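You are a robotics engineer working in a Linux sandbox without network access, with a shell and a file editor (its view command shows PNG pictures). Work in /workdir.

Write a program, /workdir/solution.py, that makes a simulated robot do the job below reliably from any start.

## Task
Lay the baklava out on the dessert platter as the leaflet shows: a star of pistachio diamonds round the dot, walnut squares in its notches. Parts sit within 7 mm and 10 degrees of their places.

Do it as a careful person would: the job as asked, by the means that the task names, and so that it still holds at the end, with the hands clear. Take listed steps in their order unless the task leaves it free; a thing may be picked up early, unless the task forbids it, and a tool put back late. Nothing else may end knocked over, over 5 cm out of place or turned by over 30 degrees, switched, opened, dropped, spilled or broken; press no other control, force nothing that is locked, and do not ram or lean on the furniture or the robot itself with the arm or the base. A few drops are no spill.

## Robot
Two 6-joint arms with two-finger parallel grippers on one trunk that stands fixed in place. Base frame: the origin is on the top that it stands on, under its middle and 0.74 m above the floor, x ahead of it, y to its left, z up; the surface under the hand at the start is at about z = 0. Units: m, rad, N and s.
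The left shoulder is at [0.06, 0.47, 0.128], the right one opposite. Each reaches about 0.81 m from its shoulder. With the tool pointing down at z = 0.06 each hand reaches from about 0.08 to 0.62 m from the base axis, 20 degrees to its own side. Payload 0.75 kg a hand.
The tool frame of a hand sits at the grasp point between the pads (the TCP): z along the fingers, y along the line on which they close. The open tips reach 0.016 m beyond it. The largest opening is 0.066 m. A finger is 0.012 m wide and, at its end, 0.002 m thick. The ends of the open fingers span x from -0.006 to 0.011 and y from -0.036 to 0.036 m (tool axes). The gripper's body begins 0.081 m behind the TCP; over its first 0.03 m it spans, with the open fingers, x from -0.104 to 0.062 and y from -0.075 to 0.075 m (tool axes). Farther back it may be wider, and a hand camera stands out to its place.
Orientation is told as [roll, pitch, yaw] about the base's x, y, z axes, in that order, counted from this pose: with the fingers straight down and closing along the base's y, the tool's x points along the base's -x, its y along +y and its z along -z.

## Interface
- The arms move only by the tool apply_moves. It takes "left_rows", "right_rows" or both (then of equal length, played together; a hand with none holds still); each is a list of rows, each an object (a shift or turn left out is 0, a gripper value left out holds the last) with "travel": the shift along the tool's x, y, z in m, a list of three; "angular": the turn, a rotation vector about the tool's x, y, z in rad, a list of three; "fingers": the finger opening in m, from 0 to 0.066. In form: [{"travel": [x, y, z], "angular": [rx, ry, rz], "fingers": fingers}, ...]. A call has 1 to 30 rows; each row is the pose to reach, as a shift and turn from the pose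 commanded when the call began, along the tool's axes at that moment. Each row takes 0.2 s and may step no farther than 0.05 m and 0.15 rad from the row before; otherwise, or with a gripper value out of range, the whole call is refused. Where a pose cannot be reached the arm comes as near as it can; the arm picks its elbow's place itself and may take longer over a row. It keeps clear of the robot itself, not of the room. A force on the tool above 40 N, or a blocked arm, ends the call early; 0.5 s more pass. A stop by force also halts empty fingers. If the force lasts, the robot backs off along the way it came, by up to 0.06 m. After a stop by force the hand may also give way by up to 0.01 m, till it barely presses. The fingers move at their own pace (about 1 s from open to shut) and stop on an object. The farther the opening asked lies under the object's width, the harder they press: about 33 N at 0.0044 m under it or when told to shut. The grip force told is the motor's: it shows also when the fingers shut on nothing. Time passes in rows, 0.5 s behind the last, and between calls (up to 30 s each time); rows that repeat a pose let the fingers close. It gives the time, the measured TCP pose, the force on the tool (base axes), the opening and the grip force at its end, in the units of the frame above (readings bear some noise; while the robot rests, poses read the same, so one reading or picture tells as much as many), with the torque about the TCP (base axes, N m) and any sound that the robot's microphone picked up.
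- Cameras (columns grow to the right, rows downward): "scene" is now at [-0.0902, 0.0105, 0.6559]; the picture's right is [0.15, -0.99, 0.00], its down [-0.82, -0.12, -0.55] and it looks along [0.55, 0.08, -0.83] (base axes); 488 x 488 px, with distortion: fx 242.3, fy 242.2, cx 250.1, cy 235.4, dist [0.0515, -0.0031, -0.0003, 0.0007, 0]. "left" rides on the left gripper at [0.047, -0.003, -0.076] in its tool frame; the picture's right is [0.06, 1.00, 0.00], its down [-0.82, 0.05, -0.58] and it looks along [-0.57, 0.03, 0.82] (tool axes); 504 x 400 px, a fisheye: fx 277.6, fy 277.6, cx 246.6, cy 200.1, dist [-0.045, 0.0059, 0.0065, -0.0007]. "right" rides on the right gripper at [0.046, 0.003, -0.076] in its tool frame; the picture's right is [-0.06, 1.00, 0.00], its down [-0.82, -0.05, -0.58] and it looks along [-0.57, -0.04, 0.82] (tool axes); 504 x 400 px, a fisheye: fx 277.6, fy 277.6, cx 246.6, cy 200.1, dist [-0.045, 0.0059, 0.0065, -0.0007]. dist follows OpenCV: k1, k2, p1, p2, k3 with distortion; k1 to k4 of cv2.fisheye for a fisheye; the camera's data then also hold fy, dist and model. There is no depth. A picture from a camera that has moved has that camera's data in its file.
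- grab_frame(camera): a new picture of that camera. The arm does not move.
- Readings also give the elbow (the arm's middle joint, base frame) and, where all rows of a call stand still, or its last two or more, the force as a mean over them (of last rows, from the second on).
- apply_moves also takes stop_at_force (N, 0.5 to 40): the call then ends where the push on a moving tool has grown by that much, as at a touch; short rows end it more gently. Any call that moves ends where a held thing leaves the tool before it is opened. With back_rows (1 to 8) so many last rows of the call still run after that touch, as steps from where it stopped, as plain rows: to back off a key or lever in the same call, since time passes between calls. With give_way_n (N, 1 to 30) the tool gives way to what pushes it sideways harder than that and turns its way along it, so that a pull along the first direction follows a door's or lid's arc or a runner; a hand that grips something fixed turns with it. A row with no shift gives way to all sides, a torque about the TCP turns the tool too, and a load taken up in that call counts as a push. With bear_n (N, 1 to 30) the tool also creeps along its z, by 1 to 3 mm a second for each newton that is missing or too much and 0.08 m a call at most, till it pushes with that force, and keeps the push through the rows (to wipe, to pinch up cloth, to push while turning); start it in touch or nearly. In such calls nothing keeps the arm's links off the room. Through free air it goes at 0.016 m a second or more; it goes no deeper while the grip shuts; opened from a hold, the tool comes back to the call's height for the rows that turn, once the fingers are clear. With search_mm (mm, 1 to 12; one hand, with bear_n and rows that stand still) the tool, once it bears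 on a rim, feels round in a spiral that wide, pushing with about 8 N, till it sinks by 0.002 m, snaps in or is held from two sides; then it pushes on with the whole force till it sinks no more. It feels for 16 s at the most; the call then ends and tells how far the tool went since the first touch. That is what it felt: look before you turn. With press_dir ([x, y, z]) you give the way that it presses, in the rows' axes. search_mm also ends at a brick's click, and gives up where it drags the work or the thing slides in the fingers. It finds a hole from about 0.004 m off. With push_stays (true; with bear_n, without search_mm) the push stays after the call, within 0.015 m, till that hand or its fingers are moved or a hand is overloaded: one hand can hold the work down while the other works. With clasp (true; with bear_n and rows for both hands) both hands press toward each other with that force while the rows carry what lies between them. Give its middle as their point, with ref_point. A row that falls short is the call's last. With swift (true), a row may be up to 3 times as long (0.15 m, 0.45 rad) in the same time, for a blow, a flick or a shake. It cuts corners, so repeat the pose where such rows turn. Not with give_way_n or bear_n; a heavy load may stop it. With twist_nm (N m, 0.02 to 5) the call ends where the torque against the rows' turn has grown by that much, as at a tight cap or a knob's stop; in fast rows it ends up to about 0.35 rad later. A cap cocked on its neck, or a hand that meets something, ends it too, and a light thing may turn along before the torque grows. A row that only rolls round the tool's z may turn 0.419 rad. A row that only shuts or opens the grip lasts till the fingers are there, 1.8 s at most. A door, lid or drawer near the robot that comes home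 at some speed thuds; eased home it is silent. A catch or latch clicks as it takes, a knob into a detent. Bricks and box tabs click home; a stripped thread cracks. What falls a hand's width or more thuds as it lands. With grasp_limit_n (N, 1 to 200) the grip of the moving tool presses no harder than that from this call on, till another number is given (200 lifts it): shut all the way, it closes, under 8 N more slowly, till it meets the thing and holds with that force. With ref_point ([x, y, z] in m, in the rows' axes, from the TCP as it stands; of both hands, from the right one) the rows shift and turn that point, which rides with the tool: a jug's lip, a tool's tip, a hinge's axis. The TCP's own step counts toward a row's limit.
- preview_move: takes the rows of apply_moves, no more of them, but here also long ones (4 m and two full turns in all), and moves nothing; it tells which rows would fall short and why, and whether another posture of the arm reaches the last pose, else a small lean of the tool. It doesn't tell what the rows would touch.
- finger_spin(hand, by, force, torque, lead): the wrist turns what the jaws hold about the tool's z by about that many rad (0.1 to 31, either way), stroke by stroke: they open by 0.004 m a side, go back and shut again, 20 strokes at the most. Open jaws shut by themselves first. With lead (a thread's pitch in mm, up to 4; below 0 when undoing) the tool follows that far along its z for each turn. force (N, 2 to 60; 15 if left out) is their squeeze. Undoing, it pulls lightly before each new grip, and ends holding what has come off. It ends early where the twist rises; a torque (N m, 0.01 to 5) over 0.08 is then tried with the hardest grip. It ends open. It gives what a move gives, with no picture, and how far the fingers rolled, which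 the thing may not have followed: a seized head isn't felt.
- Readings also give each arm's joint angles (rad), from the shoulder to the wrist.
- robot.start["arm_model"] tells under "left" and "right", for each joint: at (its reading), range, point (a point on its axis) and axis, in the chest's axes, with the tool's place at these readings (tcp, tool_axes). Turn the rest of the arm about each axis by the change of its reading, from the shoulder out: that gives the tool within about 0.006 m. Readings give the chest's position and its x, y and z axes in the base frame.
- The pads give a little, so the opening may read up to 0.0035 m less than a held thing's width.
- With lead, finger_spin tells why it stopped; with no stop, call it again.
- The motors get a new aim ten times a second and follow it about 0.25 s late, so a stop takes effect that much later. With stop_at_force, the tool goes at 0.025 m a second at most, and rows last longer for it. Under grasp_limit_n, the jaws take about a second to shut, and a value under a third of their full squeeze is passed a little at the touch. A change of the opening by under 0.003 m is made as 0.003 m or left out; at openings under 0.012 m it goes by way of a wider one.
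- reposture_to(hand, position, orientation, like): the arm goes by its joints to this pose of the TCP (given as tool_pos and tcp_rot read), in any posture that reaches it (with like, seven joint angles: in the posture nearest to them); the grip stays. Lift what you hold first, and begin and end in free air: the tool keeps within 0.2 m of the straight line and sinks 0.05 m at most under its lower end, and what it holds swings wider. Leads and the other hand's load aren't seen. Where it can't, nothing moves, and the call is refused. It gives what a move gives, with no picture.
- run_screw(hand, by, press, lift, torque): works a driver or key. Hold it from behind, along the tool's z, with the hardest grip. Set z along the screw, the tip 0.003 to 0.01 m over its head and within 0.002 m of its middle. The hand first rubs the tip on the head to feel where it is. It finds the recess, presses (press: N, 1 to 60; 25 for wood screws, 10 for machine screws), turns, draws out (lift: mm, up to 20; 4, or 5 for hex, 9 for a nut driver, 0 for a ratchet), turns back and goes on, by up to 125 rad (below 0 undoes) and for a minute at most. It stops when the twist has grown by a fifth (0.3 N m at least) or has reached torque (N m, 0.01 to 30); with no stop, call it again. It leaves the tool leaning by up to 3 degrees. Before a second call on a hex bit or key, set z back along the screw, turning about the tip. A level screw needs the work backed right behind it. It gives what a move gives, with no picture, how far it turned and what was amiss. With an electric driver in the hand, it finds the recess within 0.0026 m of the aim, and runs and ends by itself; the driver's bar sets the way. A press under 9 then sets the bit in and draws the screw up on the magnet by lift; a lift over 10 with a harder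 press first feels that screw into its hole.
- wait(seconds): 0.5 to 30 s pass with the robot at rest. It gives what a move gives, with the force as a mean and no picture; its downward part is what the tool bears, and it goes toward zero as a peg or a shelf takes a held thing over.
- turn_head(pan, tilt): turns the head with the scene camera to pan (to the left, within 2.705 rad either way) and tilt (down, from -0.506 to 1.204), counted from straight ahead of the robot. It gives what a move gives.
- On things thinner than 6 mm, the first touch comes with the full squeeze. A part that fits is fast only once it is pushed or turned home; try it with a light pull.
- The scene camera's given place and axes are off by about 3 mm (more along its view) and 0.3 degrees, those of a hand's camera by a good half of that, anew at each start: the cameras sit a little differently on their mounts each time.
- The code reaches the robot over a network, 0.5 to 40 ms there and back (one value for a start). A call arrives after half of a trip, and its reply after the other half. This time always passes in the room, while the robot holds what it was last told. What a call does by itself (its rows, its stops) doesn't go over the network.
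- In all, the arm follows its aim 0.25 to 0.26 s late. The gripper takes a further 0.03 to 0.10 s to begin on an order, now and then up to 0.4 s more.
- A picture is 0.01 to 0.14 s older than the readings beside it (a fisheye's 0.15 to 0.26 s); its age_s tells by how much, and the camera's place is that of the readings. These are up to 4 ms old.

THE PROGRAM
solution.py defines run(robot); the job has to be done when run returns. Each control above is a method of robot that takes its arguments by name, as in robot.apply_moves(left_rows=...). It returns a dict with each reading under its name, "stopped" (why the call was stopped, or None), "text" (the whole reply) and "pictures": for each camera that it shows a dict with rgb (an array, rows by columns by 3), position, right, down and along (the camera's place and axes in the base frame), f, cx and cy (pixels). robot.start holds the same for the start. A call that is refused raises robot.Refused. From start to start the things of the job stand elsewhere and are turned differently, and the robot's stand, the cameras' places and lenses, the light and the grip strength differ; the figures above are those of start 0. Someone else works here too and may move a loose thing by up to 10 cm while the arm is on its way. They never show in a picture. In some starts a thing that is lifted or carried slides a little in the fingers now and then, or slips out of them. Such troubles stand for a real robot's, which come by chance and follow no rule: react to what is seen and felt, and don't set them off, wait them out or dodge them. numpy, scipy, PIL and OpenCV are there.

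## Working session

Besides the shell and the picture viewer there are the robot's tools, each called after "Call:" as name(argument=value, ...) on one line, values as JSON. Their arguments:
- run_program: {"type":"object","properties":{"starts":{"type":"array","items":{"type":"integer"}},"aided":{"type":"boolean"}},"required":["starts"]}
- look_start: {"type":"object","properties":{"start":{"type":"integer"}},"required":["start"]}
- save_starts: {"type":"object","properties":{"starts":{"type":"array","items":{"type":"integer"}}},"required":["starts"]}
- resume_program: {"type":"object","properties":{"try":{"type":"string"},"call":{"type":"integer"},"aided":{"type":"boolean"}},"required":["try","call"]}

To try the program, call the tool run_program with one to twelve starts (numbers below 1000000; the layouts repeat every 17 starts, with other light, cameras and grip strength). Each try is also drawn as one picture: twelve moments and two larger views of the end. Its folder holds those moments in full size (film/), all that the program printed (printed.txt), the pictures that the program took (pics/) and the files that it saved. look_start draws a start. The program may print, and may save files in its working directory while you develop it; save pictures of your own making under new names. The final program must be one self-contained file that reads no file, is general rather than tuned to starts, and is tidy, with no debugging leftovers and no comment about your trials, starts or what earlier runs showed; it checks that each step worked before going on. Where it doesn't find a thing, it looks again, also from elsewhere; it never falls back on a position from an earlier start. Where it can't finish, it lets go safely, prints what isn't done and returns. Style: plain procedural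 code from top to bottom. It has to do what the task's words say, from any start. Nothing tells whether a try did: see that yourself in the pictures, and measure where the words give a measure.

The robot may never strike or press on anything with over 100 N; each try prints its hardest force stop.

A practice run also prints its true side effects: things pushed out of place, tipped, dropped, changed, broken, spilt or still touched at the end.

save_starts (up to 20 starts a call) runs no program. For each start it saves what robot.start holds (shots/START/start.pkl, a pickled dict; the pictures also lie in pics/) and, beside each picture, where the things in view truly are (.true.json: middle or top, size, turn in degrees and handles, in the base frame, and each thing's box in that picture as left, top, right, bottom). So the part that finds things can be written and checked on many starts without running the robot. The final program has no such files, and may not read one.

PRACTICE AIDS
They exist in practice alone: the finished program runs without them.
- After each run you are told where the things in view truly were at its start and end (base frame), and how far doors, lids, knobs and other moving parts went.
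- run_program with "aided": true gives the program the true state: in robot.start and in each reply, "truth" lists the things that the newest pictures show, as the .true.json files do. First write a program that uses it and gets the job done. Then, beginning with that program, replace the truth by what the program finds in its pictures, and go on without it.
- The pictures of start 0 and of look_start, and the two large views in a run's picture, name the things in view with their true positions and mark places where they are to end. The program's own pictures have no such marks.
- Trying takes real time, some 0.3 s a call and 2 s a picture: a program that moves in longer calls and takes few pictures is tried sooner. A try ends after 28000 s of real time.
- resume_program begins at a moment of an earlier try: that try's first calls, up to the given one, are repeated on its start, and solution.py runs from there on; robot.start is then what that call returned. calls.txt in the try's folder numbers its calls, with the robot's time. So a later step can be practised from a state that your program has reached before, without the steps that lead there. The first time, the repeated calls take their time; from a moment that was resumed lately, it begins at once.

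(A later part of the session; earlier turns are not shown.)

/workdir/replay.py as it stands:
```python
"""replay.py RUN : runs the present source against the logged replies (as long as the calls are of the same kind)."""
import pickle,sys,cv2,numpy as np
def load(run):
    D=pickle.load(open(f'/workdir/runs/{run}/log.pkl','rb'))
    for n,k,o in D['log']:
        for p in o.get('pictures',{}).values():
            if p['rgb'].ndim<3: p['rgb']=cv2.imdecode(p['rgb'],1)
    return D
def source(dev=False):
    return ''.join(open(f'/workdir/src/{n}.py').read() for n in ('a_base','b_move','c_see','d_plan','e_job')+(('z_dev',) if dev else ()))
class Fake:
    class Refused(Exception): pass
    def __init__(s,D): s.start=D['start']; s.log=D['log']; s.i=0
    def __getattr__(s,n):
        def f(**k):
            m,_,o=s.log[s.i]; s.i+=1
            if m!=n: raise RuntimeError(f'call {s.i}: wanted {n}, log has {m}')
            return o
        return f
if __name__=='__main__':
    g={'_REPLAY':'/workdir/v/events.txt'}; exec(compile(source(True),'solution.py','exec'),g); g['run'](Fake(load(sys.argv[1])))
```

```bash
cd /workdir; cat src/a_base.py src/d_plan.py
```

```text
"""Lays baklava out on the dessert platter: a star of eight pistachio diamonds round the dot and
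eight walnut squares in its notches, in the order of the leaflet.

Poses are 4 x 4 matrices. A piece's frame sits in the middle of its top, with x along its long
diagonal. The platter's frame sits on its dot, with x along a point of the star.
"""
import cv2
import numpy as np
from numpy.linalg import inv, norm
from scipy.ndimage import gaussian_filter1d, map_coordinates, minimum_filter1d, uniform_filter1d
from scipy.sparse.csgraph import dijkstra
from scipy.spatial.transform import Rotation

# The things (m).
HALF_DIAGONALS = {"pistachio": (0.0377, 0.0156), "walnut": (0.0297, 0.0297)}
SYMMETRY = {"pistachio": np.pi, "walnut": np.pi / 2}
PIECE_HEIGHT = 0.0256
TRAY_TOPS = 0.004 + PIECE_HEIGHT
FLOOR_Z = 0.008
RING_RADIUS = 0.115
RIM_RADIUS = 0.1492
RIM_RISE = 0.008
LEAFLET_BEHIND = 0.2
LEAFLET_HALF_WIDTH = 0.228

# The key pattern on the platter's rim: two of its waves (per turn), from 0.129 m outward, mm by mm.
RIM_WAVES = {56: np.array([1, 4, 8, 4, -3, 0, 4, 5, -1j, -4j, -5j, 2j, 3j, -2j, -13j, -4j]) / 20,
             32: np.array([1, 2, 4, 4, 3, 4, 7, 8, 8, 8, 6, 4, 3, 3, 2, 0]) / 20}
RIM_WAVES_TURN = np.radians(-0.6)

# The leaflet: kind, distance from the dot and directions (degrees) of each step's pieces.
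STEPS = [("pistachio", 0.0427, (0, 90, 180, 270)),
         ("pistachio", 0.0427, (45, 135, 225, 315)),
         ("walnut", 0.0786, (22.5, 112.5, 202.5, 292.5)),
         ("walnut", 0.0786, (67.5, 157.5, 247.5, 337.5))]

# The star is laid a little wide, so that each piece finds room between its neighbours (share, m, rad).
LOOSENESS = 0.027
MOST_SHIFT = 0.004
LASTING_SHIFT = 0.002
BODY_ROOM = 0.0035
PLACE_TOLERANCE = (0.006, np.radians(8))
NEAT_TOLERANCE = (0.0048, np.radians(6))
ROUGH_TOLERANCE = (0.013, np.radians(23))

# So many moves in a row may leave the star no fuller before the job is given up.
PATIENCE = 10

# The arm and the gripper (m, N).
JOINTS = [0, 1, 3, 4, 5, 6]
TOOL_DOWN = np.diag([-1.0, 1.0, -1.0, 1.0])
WRIST_TO_TCP = 0.2
ARM_LENGTH = 0.606
SWING_RANGE = (-1.05, 1.325)
FULL_OPENING = 0.066
PAD_X = 0.0038
TIP_Z = 0.0155
TIP_THICKNESS = 0.002
TIP_CORNERS = [(PAD_X - 0.0055, 0, TIP_Z), (PAD_X + 0.0055, 0, TIP_Z)]
FINGER_TAPER = 0.35
GRIP_DEPTH = 0.0056
GRIP_FORCE = 3.0
LEAST_PLAY = 0.0013
FINGER_SWING = 0.006
TIP_CLEARANCE = 0.0036
CARRY_HEIGHT = 0.042
LINE_UP_HEIGHT = 0.02
LEANS = np.radians([0, 8, -8, 16, -16, 24, -24])
ALL_LEANS = np.r_[LEANS, np.radians([32, -32, 40, -40])]
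BODY_CORNERS = [(x, y, -0.081) for x in (-0.104, 0.085) for y in (-0.075, 0.075)]
HANDOVER_COST = 1.2

# The radius of the circle that a hand's camera lights, in focal lengths.
FISHEYE_CIRCLE = 1.06

# How far a fitted pose may stray from the expected one, along and about x, y and z (m, rad).
UNKNOWN = (0.02, 0.02, 0.01, 0.05, 0.05, 0.2)
ON_LEVEL = (0.02, 0.02, 0.0005, 0.005, 0.005, 0.2)
NEARLY_LEVEL = (0.02, 0.02, 0.004, 0.015, 0.015, 0.2)
IN_HAND = (0.02, 0.02, 0.003, 0.03, 0.03, 0.1)
ASKEW = (0.02, 0.02, 0.01, 0.25, 0.25, 0.2)


# ---------------------------------------------------------------- geometry

def pose(position=(0, 0, 0), turn=(0, 0, 0)):
    frame = np.eye(4)
    frame[:3, :3] = cv2.Rodrigues(np.array(turn, float))[0]
    frame[:3, 3] = position
    return frame


def level(x, y, z, yaw=0.0):
    return pose((x, y, z), (0, 0, yaw))


def raised(frame, height):
    return pose((0, 0, height)) @ frame


def apply(frame, points):
    return np.asarray(points) @ frame[:3, :3].T + frame[:3, 3]


def turn_of(frame):
    return Rotation.from_matrix(frame[:3, :3]).as_rotvec()


def difference(goal, frame):
    """The shift and the turn from one pose to another."""
    return np.r_[goal[:3, 3] - frame[:3, 3], turn_of(goal @ inv(frame))]


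def yaw_of(frame):
    return np.arctan2(frame[1, 0], frame[0, 0])


def tilt_of(frame):
    """By how much a pose's z axis leans from the vertical."""
    return np.arcsin(min(norm(frame[:2, 2]), 1.0))


def apart(first, second):
    """Horizontal distance between two poses."""
    return norm(first[:2, 3] - second[:2, 3])


def wrap(angle, period=2 * np.pi):
    return (angle + period / 2) % period - period / 2


def unit(vectors):
    return vectors / norm(vectors, axis=-1, keepdims=True)


def circle(count):
    angles = np.arange(count) * 2 * np.pi / count
    return np.c_[np.cos(angles), np.sin(angles), np.zeros(count)]


def corners(kind):
    long, short = HALF_DIAGONALS[kind]
    return np.array([[long, 0, 0], [0, short, 0], [-long, 0, 0], [0, -short, 0]])


def face_normals(kind):
    long, short = HALF_DIAGONALS[kind]
    return unit(np.array([[short, long, 0], [-short, long, 0], [-short, -long, 0], [short, -long, 0]]))


def width_of(kind):
    return 2 * face_normals(kind)[0] @ corners(kind)[0]


def outline(piece):
    return apply(piece["pose"], corners(piece["kind"]))[:, :2]


def gap(first, second, shifts=np.zeros(2)):
    """Clear distance between two parallelograms (negative if they overlap), the first one shifted."""
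    sides = np.vstack([first - np.roll(first, 1, 0), second - np.roll(second, 1, 0)])
    axes = unit(sides[:, ::-1] * [1, -1]).T
    return ((second @ axes).min(0) - (first @ axes).max(0) - shifts @ axes).max(-1)


def coincide(first, second):
    """Whether two fits are of the same piece, lying the same way."""
    step = inv(first["pose"]) @ second["pose"]
    turn = max(tilt_of(step), abs(wrap(yaw_of(step), SYMMETRY[first["kind"]])))
    return first["kind"] == second["kind"] and norm(step[:3, 3]) < 0.007 and turn < 0.17


def turned_like(kind, frame, model):
    """Of the poses that leave a piece looking the same, the one that is turned most like the model."""
    yaw = yaw_of(inv(frame) @ model)
    return frame @ level(0, 0, 0, yaw - wrap(yaw, SYMMETRY[kind]))


# ---------------------------------------------------------------- planning

def spot(kind, radius, direction, turn=0.0):
    """A piece's pose on the platter, in the platter's frame."""
    frame = level(0, 0, 0, np.radians(direction)) @ level(radius, 0, PIECE_HEIGHT, np.radians(turn))
    return {"kind": kind, "pose": frame}


def places():
    return [dict(spot(kind, radius, direction), step=step)
            for step, (kind, radius, directions) in enumerate(STEPS) for direction in directions]


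def handover_spots(kind):
    """Spots in the star's notches where a piece can wait, askew, for the other hand."""
    return [spot(kind, radius, 22.5 + 45 * notch, turn) for notch in range(8)
            for radius, turn in {"pistachio": [(0.095, 90), (0.08, 90)], "walnut": [(0.093, 45)]}[kind]]


def in_base(world, piece):
    return dict(piece, pose=world["platter"] @ piece["pose"])


def on_platter(world, piece):
    return dict(piece, pose=inv(world["platter"]) @ piece["pose"])


def off_place(piece, place):
    """How far (m) and by how much (rad) a piece lies off a place."""
    turn = wrap(yaw_of(piece["pose"]) - yaw_of(place["pose"]), SYMMETRY[place["kind"]])
    return apart(piece["pose"], place["pose"]), abs(turn)


def lies_flat(piece):
    """Whether a piece on the platter stands on its floor, neither leaning nor on top of others."""
    return tilt_of(piece["pose"]) < 0.1 and piece["pose"][2, 3] < PIECE_HEIGHT + 0.01


def fills(piece, place, tolerance=PLACE_TOLERANCE):
    return piece["kind"] == place["kind"] and lies_flat(piece) and all(np.less(off_place(piece, place), tolerance))


def open_places(laid):
    return [place for place in places() if not any(fills(piece, place) for piece in laid)]


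def strays(laid):
    return [piece for piece in laid if not any(fills(piece, place) for place in places())]


def nearest_place(piece):
    return min((place for place in places() if place["kind"] == piece["kind"]),
               key=lambda place: apart(piece["pose"], place["pose"]))


def without(pieces, piece):
    return [other for other in pieces if not coincide(other, piece)]


def grasp_pose(kind, face, lean):
    """The tool's pose in the piece's frame: the pads on this face and the opposite one, at their middle."""
    normal = face_normals(kind)[face]
    facing = level(0, 0, -GRIP_DEPTH / 2, np.arctan2(normal[1], normal[0]) - np.pi / 2)
    return facing @ pose(turn=(0, -lean, 0)) @ TOOL_DOWN @ pose((-PAD_X, 0, GRIP_DEPTH / 2 - TIP_Z))


def finger_prints(piece, grasp):
    """The room that the two fingers take beside a piece, at the height of its top."""
    tips = apply(grasp, TIP_CORNERS)
    edges = np.array([[-0.23, 0, -1], [0.23, 0, -1]]) @ grasp[:3, :3].T
    lengths = -tips[:, 2:] / edges[:, 2:]
    across = unit(grasp[:3, 1] * [1, 1, 0])
    ends = tips + lengths * edges
    ends -= np.outer(ends @ across, across)
    near = width_of(piece["kind"]) / 2
    far = near + TIP_THICKNESS + FINGER_TAPER * lengths.max()
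    return [apply(piece["pose"], np.vstack([ends + near * way, ends[::-1] + far * way]))[:, :2]
            for way in (across, -across)]


def finger_room(piece, grasp, others):
    """How far the fingers can open on either side of a piece before they meet another."""
    return min((gap(finger, outline(other)) for finger in finger_prints(piece, grasp) for other in others),
               default=np.inf)


def body_room(piece, others, shifts=np.zeros(2)):
    room = np.full(shifts.shape[:-1], 0.02)
    for other in others:
        room = np.minimum(room, gap(outline(piece), outline(other), shifts))
    return room


def eased(place, others):
    """The place, shifted just enough to keep the piece clear of the others."""
    shifts = np.mgrid[-16:17, -16:17].reshape(2, -1).T * MOST_SHIFT / 16
    shifts = shifts[norm(shifts, axis=1) <= MOST_SHIFT]
    lack = np.maximum(BODY_ROOM - body_room(place, others, shifts), 0)
    cost = norm(shifts - LOOSENESS * place["pose"][:2, 3], axis=1) ** 2 + 8 * lack ** 2
    shift = np.r_[shifts[cost.argmin()], 0]
    return dict(place, pose=pose(shift) @ place["pose"], shift=shift)


def has_room(place, others):
    return body_room(eased(place, others), others) > 0.0005


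def drawn_in(landing):
    """An eased place with only a little of its shift left, for a piece that is in between its neighbours."""
    surplus = 1 - LASTING_SHIFT / max(norm(landing["shift"]), LASTING_SHIFT)
    return dict(landing, pose=pose(-surplus * landing["shift"]) @ landing["pose"])


def cheapest(options):
    """Of (cost, choice) pairs the one that costs least; (inf, None) if none can be done."""
    return min([(np.inf, None), *options], key=lambda option: option[0])


def reach_cost(arm, tool, spare):
    """Infinite where the hand can't both hover over this pose and come down to it, clear of the pieces."""
    if apply(tool, BODY_CORNERS)[:, 2].min() < FLOOR_Z + PIECE_HEIGHT + 0.008:
        return np.inf
    if not (in_reach(arm, tool, spare) and in_reach(arm, raised(tool, CARRY_HEIGHT), spare)):
        return np.inf
    return 0.1 * abs(roll_of(arm, tool)) + 2000 * max(norm(wrist_offset(arm, tool)) - 0.555, 0) ** 2


def landing_cost(arm, world, tool, spare):
    """The reach cost of a tool pose in the platter's frame, and more for each time that one like it failed."""
    failures = sum(apart(tool, failed) < 0.02 and norm(turn_of(inv(tool) @ failed)) < 0.5 for failed in world["failed"])
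    return reach_cost(arm, world["platter"] @ tool, spare) + 0.4 * failures


def best_landing(arm, world, place, grasp, spare):
    """The best way round to set a piece that is held so down at a place: (cost, the piece as it will stand)."""
    landings = [dict(place, pose=place["pose"] @ level(0, 0, 0, turn))
                for turn in np.arange(0, 2 * np.pi - 0.01, SYMMETRY[place["kind"]])]
    return cheapest((landing_cost(arm, world, landing["pose"] @ grasp, spare), landing) for landing in landings)


def best_grasp(arm, world, piece, around, place, leans=LEANS):
    """The best grasp with which this arm takes a piece, from among those around it, to a place: (cost, grasp)."""
    options = []
    for lean in leans:
        for face in range(4):
            grasp = grasp_pose(piece["kind"], face, lean)
            cost = 4 * abs(lean) + reach_cost(arm, piece["pose"] @ grasp, 0.006)
            if cost < cheapest(options)[0]:
                cost += 200 * max(0.004 - finger_room(piece, grasp, around), 0)
                options.append((cost + best_landing(arm, world, place, grasp, 0.006)[0], grasp))
    return cheapest(options)


def free_spots(kind, others, place):
    """The handover spots that are free, and clear of the place that is to be filled."""
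    return [waiting for waiting in handover_spots(kind) if body_room(waiting, [*others, place]) > 0.002]


def plan_move(arms, world, piece, around, place, others):
    """How a piece gets on its way to a place: (arm, grasp, where it is set down), or None.

    If no grasp reaches both with ease, it is first set down on the platter, to be taken anew from there."""
    options = []
    for arm in arms:
        cost, grasp = best_grasp(arm, world, piece, around, place)
        options.append((cost - HANDOVER_COST, (arm, grasp, place)))
    beside = [in_base(world, other) for other in others]
    for giver in arms:
        for waiting in free_spots(piece["kind"], others, place):
            if cheapest(options)[0] > 0 and body_room(in_base(world, waiting), [piece]) > 0:
                cost, grasp = best_grasp(giver, world, piece, around, waiting, ALL_LEANS)
                if cost < cheapest(options)[0]:
                    cost += min(best_grasp(taker, world, in_base(world, waiting), beside, place)[0] for taker in arms)
                    options.append((cost, (giver, grasp, waiting)))
    return cheapest(options)[1]


def way_round(arm, world, landing, goal):
    """The tool's poses up to a goal over the landing. They lead round the laid pieces rather than over them."""
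    ring = apply(world["platter"], np.vstack([0.12 * circle(16), 0.16 * circle(16)]))
    stops = [pose((*(point - goal[:3, 3])[:2], 0)) @ goal for point in ring]
    stops = [stop for stop in stops if in_reach(arm, stop, 0.015) and abs(roll_of(arm, stop) - roll_of(arm, goal)) < 1]
    stops = [tool_pose(arm), *stops, goal]
    shifts = np.array([(stop - goal)[:2, 3] for stop in stops])
    legs = np.linspace(shifts[:, None], shifts, 24)
    over = body_room(in_base(world, landing), [in_base(world, piece) for piece in world["laid"]], legs) < -0.006
    costs = 0.06 + norm(legs[-1] - legs[0], axis=-1) * (1 + 8 * over.mean(0))
    before = dijkstra(costs, indices=0, return_predecessors=True)[1]
    way = [len(stops) - 1]
    while before[way[0]] > 0:
        way.insert(0, before[way[0]])
    return [stops[index] for index in way]


def due_places(world):
    """The open places of the leaflet's first unfinished step, from the far side to the near one."""
    todo = open_places(world["laid"])
    return sorted((place for place in todo if place["step"] == todo[0]["step"]),
                  key=lambda place: -apart(in_base(world, place)["pose"], world["source"]))


def move_on_platter(world):
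    """The piece on the platter to move before a new one is fetched, and its place; or None.

    First comes a piece that lies askew, then a stray that the step can use, then one that is in the way."""
    laid, due = world["laid"], due_places(world)
    for piece in sorted(laid, key=lambda piece: -piece["pose"][2, 3]):
        if not lies_flat(piece):
            clear = [place for place in [*due, *handover_spots(piece["kind"])] if has_room(place, laid)]
            choices = [*clear, *open_places(laid), nearest_place(piece)]
            return piece, next(place for place in choices if place["kind"] == piece["kind"])
    pairs = [(stray, place) for place in due for stray in strays(laid)
             if stray["kind"] == place["kind"] and has_room(place, without(laid, stray))]
    if pairs:
        return min(pairs, key=lambda pair: not fills(*pair, ROUGH_TOLERANCE))
    if any(has_room(place, laid) for place in due):
        return None
    neighbours = [piece for piece in laid if not coincide(nearest_place(piece), due[0])] or laid
    blocker = min(neighbours, key=lambda piece: body_room(piece, due[:1]))
    return blocker, nearest_place(blocker)
```

```bash
cd /workdir; ls runs/027_start55 runs/027_start55/film; wc runs/027_start55/events.txt; grep -n -E "survey|blob|examine|put_down|pick " runs/027_start55/events.txt | cut -c1-330 | tail -60
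```

```text
runs/027_start55:
calls.txt
events.txt
film
film.png
log.pkl
pics
printed.txt
solution.py

runs/027_start55/film:
00_0s.png
01_32s.png
02_70s.png
03_110s.png
04_161s.png
05_231s.png
06_325s.png
07_451s.png
08_622s.png
09_706s.png
10_828s.png
11_941s.png
  905 12773 72071 runs/027_start55/events.txt
13:13 survey True n=0 unclear 0 yaw -1.8 
26:24 pick True
49:36 survey True n=1 unclear 0 yaw -1.4 p111:59.1/68
58:43 pick True
80:54 survey True n=1 unclear 0 yaw -1.8 p271:2.1/0
92:63 pick True
142:87 survey True n=2 unclear 0 yaw -1.7 p271:2.2/0 p67:45.0/67
154:97 pick True
176:108 survey True n=2 unclear 0 yaw -1.7 p272:2.1/0 p359:0.7/0
185:114 pick False
190:118 examine at [244.9, 154.2] pistachio s 1.00 [240.2, 147.9, 26.0] tilt 7
200:126 pick True
223:138 survey True n=3 unclear 0 yaw -1.7 p112:57.9/68 p272:2.1/0 p359:0.5/0
232:145 pick True
254:156 survey True n=3 unclear 0 yaw -1.8 p180:2.8/0 p271:1.5/1 p359:0.5/0
266:165 pick True
291:179 survey True n=4 unclear 0 yaw -1.7 p180:2.6/0 p271:1.7/0 p360:0.4/0 p90:0.6/0
304:189 pick True
330:203 survey True n=5 unclear 0 yaw -1.6 p111:59.5/67 p180:2.7/0 p271:1.7/0 p360:0.4/0 p90:1.1/0
339:210 pick True
360:222 survey True n=5 unclear 0 yaw -1.8 p180:2.7/0 p271:1.7/1 p313:1.4/0 p359:0.4/0 p90:0.6/0
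374:233 pick True
400:247 survey True n=6 unclear 0 yaw -1.7 p112:60.2/68 p180:2.8/0 p271:1.7/0 p313:1.4/0 p359:0.8/0 p90:1.2/0
412:258 pick True
415:260 pastry_blobs [[-25.6, 88.3]]
418:262 survey True n=6 unclear 0 yaw -1.6 p111:61.7/70 p179:2.7/0 p271:1.6/1 p313:1.4/0 p359:0.8/0 p90:1.3/0
426:268 pick True
447:279 survey True n=6 unclear 0 yaw -1.7 p179:2.9/0 p225:0.3/0 p271:1.5/1 p313:1.5/0 p359:0.8/0 p90:1.1/0
459:288 pick True
492:306 survey True n=7 unclear 0 yaw -1.7 p112:59.2/68 p179:2.5/0 p225:0.2/0 p271:1.5/1 p313:1.5/0 p359:0.7/0 p90:1.3/0
501:313 pick True
535:331 survey True n=7 unclear 0 yaw -1.8 p179:3.0/0 p225:0.2/0 p270:1.3/1 p313:1.6/0 p359:0.9/0 p45:2.0/0 p90:1.0/0
549:342 pick True
589:366 survey True n=8 unclear 0 yaw -1.8 p137:4.0/3 p181:1.2/1 p225:0.2/0 p270:1.2/1 p313:1.6/0 p359:1.0/1 p46:1.9/0 p90:1.1/0
602:377 pick True
623:389 survey True n=9 unclear 0 yaw -1.8 p137:3.8/2 p181:1.1/1 p225:0.2/0 p270:1.4/1 p313:1.6/0 p359:1.3/1 p45:1.4/0 p90:0.8/0 w113:0.2/0
634:397 pick True
656:409 survey True n=10 unclear 0 yaw -1.7 p137:3.6/3 p181:1.3/1 p225:0.2/0 p270:1.5/1 p313:1.7/0 p359:0.9/0 p45:1.8/1 p90:0.9/0 w113:0.2/0 w22:1.4/1
668:418 pick True
674:423 survey True n=10 unclear 0 yaw -1.7 p137:3.6/3 p181:1.3/1 p225:0.2/0 p270:1.3/1 p313:1.7/0 p359:1.1/0 p45:1.3/1 p90:0.9/0 w112:0.1/1 w22:1.6/1
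687:433 pick True
716:448 survey True n=11 unclear 0 yaw -1.7 p137:3.6/2 p182:1.3/1 p225:0.9/1 p270:1.5/1 p313:1.7/0 p359:1.3/0 p46:2.2/1 p91:0.6/0 w112:0.2/1 w203:3.3/1 w22:1.9/1
724:453 pick False
729:457 examine at [382.3, -303.5] walnut s 0.98 [387.7, -305.4, 33.6] tilt 16
737:463 pick True
762:476 survey True n=12 unclear 0 yaw -1.7 p137:3.7/2 p182:1.4/1 p225:0.7/1 p270:1.3/1 p312:2.0/1 p358:1.5/0 p45:1.9/1 p90:0.6/0 w113:0.2/1 w203:3.3/1 w22:1.6/0 w292:3.6/1
775:486 pick True
800:500 survey True n=13 unclear 0 yaw -1.7 p137:3.7/3 p182:1.6/1 p225:0.9/1 p271:1.4/1 p312:2.2/1 p358:1.7/0 p46:1.9/0 p90:0.6/0 w113:0.3/1 w203:3.4/1 w22:1.8/1 w292:3.5/1 w68:2.5/1
812:509 pick True
837:522 survey True n=14 unclear 0 yaw -1.8 p133:1.8/0 p181:1.5/1 p225:1.1/1 p271:1.5/1 p312:2.2/1 p358:1.8/0 p46:2.1/0 p89:1.1/2 w111:2.7/1 w155:3.6/1 w203:3.3/1 w22:1.7/1 w292:3.6/1 w68:2.8/0
849:531 pick True
870:542 survey True n=15 unclear 0 yaw -1.7 p132:2.1/0 p182:1.4/1 p225:1.1/1 p270:1.6/1 p312:2.3/0 p358:1.9/1 p46:1.7/0 p89:1.3/2 w111:2.8/0 w155:3.7/1 w203:3.3/1 w22:1.5/1 w292:3.5/1 w336:1.8/0 w68:2.7/1
882:551 pick True
903:562 survey True n=16 unclear 0 yaw -1.6 p133:1.8/0 p182:2.1/2 p225:1.1/1 p270:1.5/1 p312:2.3/0 p358:2.0/0 p45:1.2/0 p89:1.0/2 w111:2.6/0 w155:3.5/1 w203:3.3/1 w22:1.5/0 w246:3.4/1 w292:3.4/1 w337:1.7/1 w68:2.8/1
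```

```bash
cd /workdir; sed -n 800,905p runs/027_start55/events.txt | cut -c1-220; cat show.py; cat e17.py
```

```text
500 survey True n=13 unclear 0 yaw -1.7 p137:3.7/3 p182:1.6/1 p225:0.9/1 p271:1.4/1 p312:2.2/1 p358:1.7/0 p46:1.9/0 p90:0.6/0 w113:0.3/1 w203:3.4/1 w22:1.8/1 w292:3.5/1 w68:2.5/1
501 travel right True goal [260.8, -433.2, 229.8] err [0.8, 0.7, 0.3] rot [0.1, 0.2, -0.1] w 0.0655 t 845.5
502 find_supply walnut [295.4, -423.0, 23.0] around 2
502 plan_move right lean 0 place [-72.6, 30.1, 25.6] direct
502 plan_move right lean 0 place [-72.6, 30.1, 25.6] direct
503 travel right True goal [299.3, -423.0, 74.8] err [1.7, -0.4, 1.5] rot [-0.1, 0.3, 0.1] w 0.0555 t 849.1
504 follow s 0.98 [296.6, -426.1, 25.4] moved [1.2, -3.0, 2.4] rot [0.0, -0.4, -2.4] n [-0.0, -0.0]
505 travel right True goal [300.4, -426.2, 35.3] err [0.6, 0.5, 1.1] rot [-0.0, 0.2, 0.2] w 0.0555 t 851.7
506 follow s 1.00 [296.8, -426.8, 26.8] moved [0.2, -0.8, 1.4] rot [-0.0, -0.9, -0.1] n [-1.0, -0.0]
507 travel right True goal [300.4, -426.9, 36.7] err [-0.2, 0.5, 0.0] rot [0.1, 0.4, -0.1] w 0.0555 t 853.0
508 set_fingers 0.0000 -> 0.0414 at [300.1, -426.3, 36.7]
509 travel right True goal [300.1, -426.3, 78.7] err [-2.9, 0.6, -2.7] rot [0.3, 0.7, -0.1] w 0.0414 t 856.6
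509 pick True
510 travel right True goal [261.0, -66.9, 85.5] err [-0.4, 0.8, -0.9] rot [-0.5, -0.1, 0.1] w 0.0414 t 861.8
511 follow s 0.64 [252.5, -69.7, 74.6] moved [-4.6, -2.2, -0.1] rot [0.2, -0.3, -0.1] n [-0.5, 0.3]
511 measure_platter right True [332.2, -101.2, 8.0] yaw -3.0 tilt [-4.1, 0.6] drop 2.9
511 hover shift [-2.0, 0.8] body 3.9 finger 3 depth 5.5
512 travel right True goal [267.5, -63.1, 77.1] err [1.7, -0.6, -0.6] rot [-0.3, -0.2, -0.3] w 0.0414 t 863.6
513 travel right True goal [267.5, -63.1, 63.5] err [0.9, 1.0, 3.7] rot [0.3, -0.1, 0.3] w 0.0414 t 864.9
514 follow s 0.58 [261.7, -64.7, 57.4] moved [1.5, 0.7, 0.1] rot [0.1, -0.7, -1.0] n [-0.8, -0.4]
514 measure_platter right True [332.3, -101.6, 8.0] yaw -3.1 tilt [-4.1, 0.6] drop 2.9
514 left_to_go 3.0 23.8
514 slip_in True
515 travel right True goal [266.4, -64.0, 52.7] err [1.1, 1.2, 1.8] rot [0.4, -0.1, 0.1] w 0.0414 t 866.5
516 follow s 0.56 [261.5, -65.5, 49.3] moved [0.7, 0.0, 4.6] rot [0.7, -1.2, 0.9] n [-1.3, -1.1]
516 measure_platter right True [332.7, -101.6, 8.0] yaw -3.2 tilt [-4.1, 0.6] drop 2.6
516 left_to_go 1.9 16.0
517 travel right True goal [266.2, -64.0, 52.8] err [-0.2, -0.6, 0.4] rot [-0.1, -0.0, -0.0] w 0.0414 t 868.2
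518 follow s 0.64 [260.2, -67.0, 47.6] moved [0.3, 0.2, -0.6] rot [0.4, -0.5, 0.0] n [-0.5, -0.4]
518 measure_platter right True [332.5, -101.5, 8.0] yaw -3.3 tilt [-4.1, 0.7] drop 3.5
518 left_to_go 0.6 13.1
518 lower_to_tops True
519 set_fingers 0.0447 -> 0.0444 at [266.3, -64.3, 52.2]
520 travel right True goal [266.3, -64.3, 94.2] err [-0.0, -1.3, 0.1] rot [-0.5, 0.2, -0.1] w 0.0444 t 871.4
520 let_go .
521 travel right True goal [313.1, -132.7, 208.2] err [-0.9, -0.7, -1.4] rot [-0.0, 0.1, -0.3] w 0.0659 t 873.9
522 measure_platter right True [331.3, -100.7, 8.0] yaw -1.8 tilt [-4.4, 0.5] drop 2.6
522 survey True n=14 unclear 0 yaw -1.8 p133:1.8/0 p181:1.5/1 p225:1.1/1 p271:1.5/1 p312:2.2/1 p358:1.8/0 p46:2.1/0 p89:1.1/2 w111:2.7/1 w155:3.6/1 w203:3.3/1 w22:1.7/1 w292:3.6/1 w68:2.8/0
523 travel right True goal [409.0, -424.3, 229.8] err [0.5, -0.2, -2.0] rot [0.1, 0.5, 0.2] w 0.0659 t 879.6
524 find_supply walnut [446.4, -422.7, 23.3] around 0
524 plan_move right lean 0 place [72.6, -30.1, 25.6] direct
524 plan_move right lean 0 place [72.6, -30.1, 25.6] direct
525 travel right True goal [450.3, -422.7, 75.2] err [-0.3, 0.2, 1.1] rot [0.1, -0.0, 0.1] w 0.057 t 883.1
526 follow s 1.00 [446.9, -425.1, 25.6] moved [0.5, -2.4, 2.3] rot [0.1, -0.2, -1.6] n [-0.1, 0.0]
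527 travel right True goal [450.7, -425.2, 35.5] err [0.7, -0.4, 0.1] rot [0.1, 0.2, 0.0] w 0.057 t 885.6
528 follow s 0.98 [446.3, -425.4, 26.8] moved [-0.7, -0.3, 1.3] rot [0.0, -1.2, 0.1] n [-1.3, -0.0]
529 travel right True goal [449.8, -425.5, 36.8] err [-0.4, -0.2, -1.7] rot [0.1, 0.6, -0.1] w 0.057 t 886.9
530 set_fingers 0.0000 -> 0.0414 at [450.8, -425.6, 35.1]
531 travel right True goal [450.8, -425.6, 77.1] err [-1.3, 0.5, -0.5] rot [0.2, 0.5, -0.1] w 0.0414 t 891.3
531 pick True
532 travel right True goal [408.5, -132.5, 85.5] err [1.3, 0.8, 0.3] rot [0.0, -0.0, -0.2] w 0.0411 t 894.6
533 follow s 0.80 [406.6, -133.1, 73.7] moved [0.4, -0.1, -2.2] rot [0.7, -0.6, 0.2] n [-0.7, -0.7]
533 measure_platter right True [333.9, -101.5, 8.0] yaw -2.8 tilt [-4.4, 0.6] drop 2.2
533 hover shift [2.0, -0.8] body 4.2 finger 1 depth 3.4
534 travel right True goal [410.2, -134.3, 79.2] err [-0.2, -1.5, 0.8] rot [-0.2, 0.3, 0.2] w 0.0411 t 896.3
535 travel right True goal [410.2, -134.3, 65.6] err [-0.3, 0.2, 0.3] rot [-0.2, 0.2, 0.0] w 0.0411 t 897.6
536 follow s 0.94 [406.7, -135.7, 53.6] moved [0.1, 0.1, -0.4] rot [-0.3, -0.9, -0.4] n [-0.6, 0.5]
536 measure_platter right True [333.7, -101.0, 8.0] yaw -2.9 tilt [-4.5, 0.6] drop 2.1
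536 left_to_go 0.1 20.0
536 slip_in True
537 travel right True goal [410.0, -134.1, 52.7] err [0.7, -0.2, 0.0] rot [-0.1, -0.3, -0.3] w 0.0411 t 899.2
538 follow s 0.94 [407.3, -135.7, 40.5] moved [-0.0, 0.0, 0.1] rot [-0.3, -0.1, -0.2] n [-0.4, 0.4]
538 measure_platter right True [334.2, -100.8, 8.0] yaw -3.0 tilt [-4.5, 0.5] drop 2.1
538 left_to_go 0.4 6.8
538 lower_to_tops True
539 set_fingers 0.0444 -> 0.0437 at [411.3, -133.5, 52.5]
540 travel right True goal [411.3, -133.5, 94.5] err [1.2, 0.4, -0.5] rot [-0.1, -0.1, -0.3] w 0.0437 t 903.0
540 let_go .
541 travel right True goal [314.7, -132.1, 208.2] err [-1.1, -1.1, 0.4] rot [-0.1, 0.2, 0.0] w 0.0659 t 905.5
542 measure_platter right True [331.3, -100.9, 8.0] yaw -1.7 tilt [-4.5, 0.5] drop 2.6
542 survey True n=15 unclear 0 yaw -1.7 p132:2.1/0 p182:1.4/1 p225:1.1/1 p270:1.6/1 p312:2.3/0 p358:1.9/1 p46:1.7/0 p89:1.3/2 w111:2.8/0 w155:3.7/1 w203:3.3/1 w22:1.5/1 w292:3.5/1 w336:1.8/0 w68:2.7/1
543 travel right True goal [188.3, -440.3, 229.8] err [-1.9, -0.1, -2.3] rot [-0.1, 1.0, -0.1] w 0.0659 t 910.6
544 find_supply walnut [223.3, -425.3, 23.5] around 0
544 plan_move right lean 0 place [-30.1, -72.6, 25.6] direct
544 plan_move right lean 0 place [-30.1, -72.6, 25.6] direct
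545 travel right True goal [227.3, -425.4, 75.3] err [-1.6, 0.5, -0.4] rot [0.1, 0.1, 0.0] w 0.0559 t 914.1
546 follow s 1.00 [225.3, -427.6, 25.4] moved [2.0, -2.3, 1.9] rot [0.0, -0.8, -2.6] n [0.4, -0.3]
547 travel right True goal [229.2, -427.9, 35.2] err [0.6, 0.9, 1.0] rot [-0.2, 0.5, 0.2] w 0.0559 t 916.6
548 follow s 1.00 [225.0, -428.5, 26.9] moved [-0.3, -0.9, 1.5] rot [-0.1, -0.9, -0.1] n [-0.5, -0.2]
549 travel right True goal [228.7, -428.8, 36.8] err [-0.4, -0.2, -0.6] rot [0.0, 0.4, 0.5] w 0.0559 t 917.9
550 set_fingers 0.0000 -> 0.0414 at [228.5, -429.4, 36.4]
551 travel right True goal [228.5, -429.4, 78.4] err [-0.6, -0.4, -0.4] rot [-0.1, 0.8, -0.4] w 0.0414 t 921.7
551 pick True
552 travel right True goal [301.8, -173.2, 85.5] err [0.1, 0.1, -1.3] rot [-0.1, 0.3, 0.4] w 0.0414 t 924.9
553 follow s 0.66 [298.7, -174.6, 74.9] moved [0.4, -0.1, 0.6] rot [0.8, -2.4, -0.9] n [-2.1, -0.7]
553 measure_platter right True [333.1, -100.3, 8.0] yaw -3.5 tilt [-4.1, 0.6] drop 2.4
553 hover shift [-0.8, -2.0] body 4.9 finger 1 depth 6.2
554 travel right True goal [301.4, -171.5, 76.4] err [-0.1, -0.8, 0.4] rot [-0.2, 0.1, -0.1] w 0.0414 t 926.5
555 travel right True goal [301.4, -171.5, 62.8] err [-0.0, 0.4, 0.0] rot [-0.1, 0.1, 0.1] w 0.0414 t 927.9
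556 follow s 0.84 [298.1, -172.4, 53.3] moved [0.3, 0.1, -0.3] rot [-0.3, -0.4, 0.2] n [-0.3, 0.4]
556 measure_platter right True [333.4, -100.4, 8.0] yaw -3.7 tilt [-4.0, 0.6] drop 2.2
556 left_to_go 0.5 19.9
556 slip_in True
557 travel right True goal [301.3, -171.5, 52.8] err [-0.7, 0.2, -0.4] rot [0.1, 0.2, 0.0] w 0.0414 t 929.5
558 follow s 0.98 [297.1, -172.6, 42.7] moved [-0.1, 0.0, -0.2] rot [-0.6, -0.1, -0.2] n [0.1, 0.5]
558 measure_platter right True [333.9, -100.7, 8.0] yaw -3.8 tilt [-4.0, 0.8] drop 2.3
558 left_to_go 1.3 9.1
558 lower_to_tops True
559 set_fingers 0.0447 -> 0.0444 at [301.3, -170.4, 52.1]
560 travel right True goal [301.3, -170.4, 94.1] err [-0.1, -1.0, 0.2] rot [-0.0, -0.1, 0.2] w 0.0444 t 932.7
560 let_go .
561 travel right True goal [314.4, -131.9, 208.2] err [1.7, 1.5, -0.5] rot [-0.1, 0.0, -0.0] w 0.0655 t 935.3
562 measure_platter right True [331.1, -100.4, 8.0] yaw -1.6 tilt [-4.3, 0.5] drop 2.8
562 survey True n=16 unclear 0 yaw -1.6 p133:1.8/0 p182:2.1/2 p225:1.1/1 p270:1.5/1 p312:2.3/0 p358:2.0/0 p45:1.2/0 p89:1.0/2 w111:2.6/0 w155:3.5/1 w203:3.3/1 w22:1.5/0 w246:3.4/1 w292:3.4/1 w337:1.7/1 w68:2.8/1
563 travel right True goal [320.1, -470.1, 220.0] err [1.4, 1.7, -0.5] rot [0.0, 0.4, -0.2] w 0.0655 t 940.8
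563 PRINT Done: all 16 pieces lie in their places.
"""show.py run:call[,call..] ... -> v/a.png montage (raw pictures from log.pkl)"""
import sys,cv2,pickle,numpy as np
ims=[]
for a in sys.argv[1:]:
    run,calls=a.split(':')
    L=pickle.load(open(f'/workdir/runs/{run}/log.pkl','rb'))['log']
    for c in calls.split(','):
        i=int(c)-1
        while not L[i][2].get('pictures'): i-=1
        p=list(L[i][2]['pictures'].values())[0]
        im=cv2.resize(cv2.imdecode(p['rgb'],1)[...,::-1].copy(),(504,400))
        ims.append(cv2.putText(im,f'{run[-7:]} {i+1}',(5,390),0,0.6,(0,255,0),2))
n=4 if len(ims)>6 else 3 if len(ims)>4 else min(len(ims),2); ims+=[0*ims[0]]*(-len(ims)%n)
cv2.imwrite('/workdir/v/a.png',np.vstack([np.hstack(ims[i:i+n]) for i in range(0,len(ims),n)]))
from replay import *
import glob,re,os,copy,collections
exec(source()); np.set_printoptions(precision=1,suppress=True,linewidth=200); rng=np.random.default_rng(0)
for d in sorted(glob.glob('runs/026_*'))[int(sys.argv[1])::2]:
    D=pickle.load(open(d+'/log.pkl','rb')); rb=Fake(D); ev=open(d+'/events.txt').read().split('\n')
    M=[m for m in (re.match(r'(\d+) measure_platter (\w+) True (\[.*?\]) yaw (\S+) tilt (\[.*?\]) drop (\S+)',l) for l in ev) if m]
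    if not M: continue
    m=M[-1]; i=int(m[1]); p=dict(D['log'][i-1][2]['pictures'][m[2]]); rgb=cv2.imdecode(p['rgb'],1).astype('f4')
    a=make_arm(rb,m[2]); note_readings(a,D['log'][i-2][2]); a['tilt'][:2]=np.radians(eval(m[5])); a['drop']=float(m[6])/1000
    a['mount'][:3,3]=np.array(eval([l for l in ev if f'calibrate_mount {m[2]} True' in l][0].split('True')[1]))/1000
    out=[]
    for name,g,blur,noise in (('as is',(1,1,1),0,0),('warm',(1.05,1,.88),0,0),('cold',(.9,1,1.1),0,0),('dark',(.7,.7,.7),0,0),('bright',(1.2,1.2,1.2),0,0),('blur',(1,1,1),0.8,0),('grain',(1,1,1),0,5)):
        im=cv2.GaussianBlur(rgb,(0,0),blur) if blur else rgb
        p['rgb']=np.clip(im*g+rng.normal(0,noise,rgb.shape),0,255).astype('u1'); b=copy.deepcopy(a); v=hand_view(b,p)
        w={'platter':level(*np.array(eval(m[3]))/1000,np.radians(float(m[4]))),'laid':[]}
        if not measure_platter(b,v,w,UNKNOWN): out.append(name+' NOPLATTER'); continue
        P=pieces_on_platter(v,w); B=pastry_blobs(v,w,P); out.append(f'{name} {16-len(open_places(P))}/{len(P)}/{len(B)}')
    print(d[9:],' | '.join(out))
```

View /workdir/runs/027_start55/film.png

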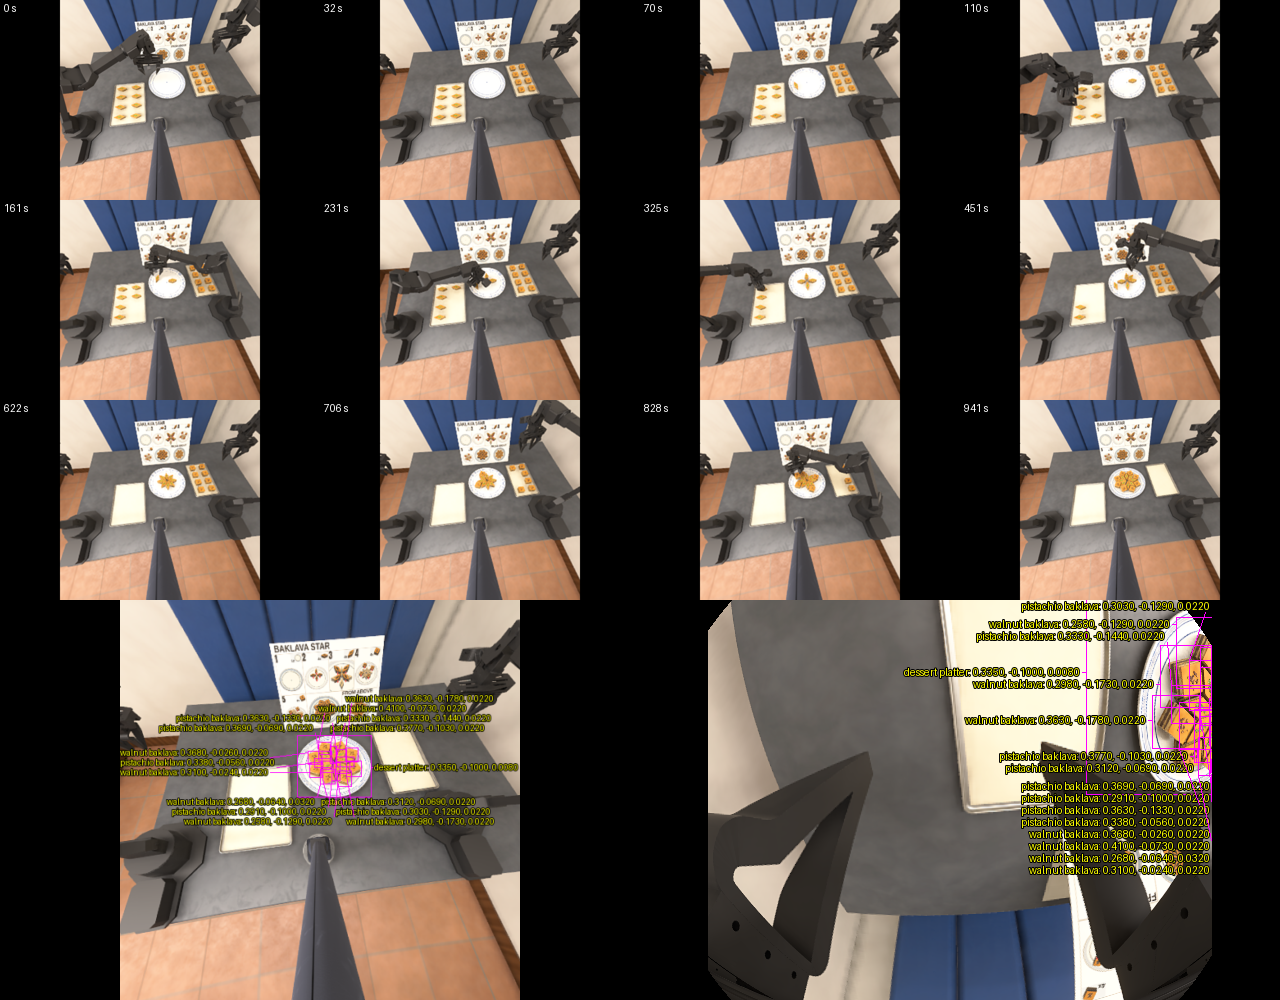

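```bash
cd /workdir; python3 show.py 027_start55:500,511,514,516,518,522,542,562
```

```text
(no output)
```

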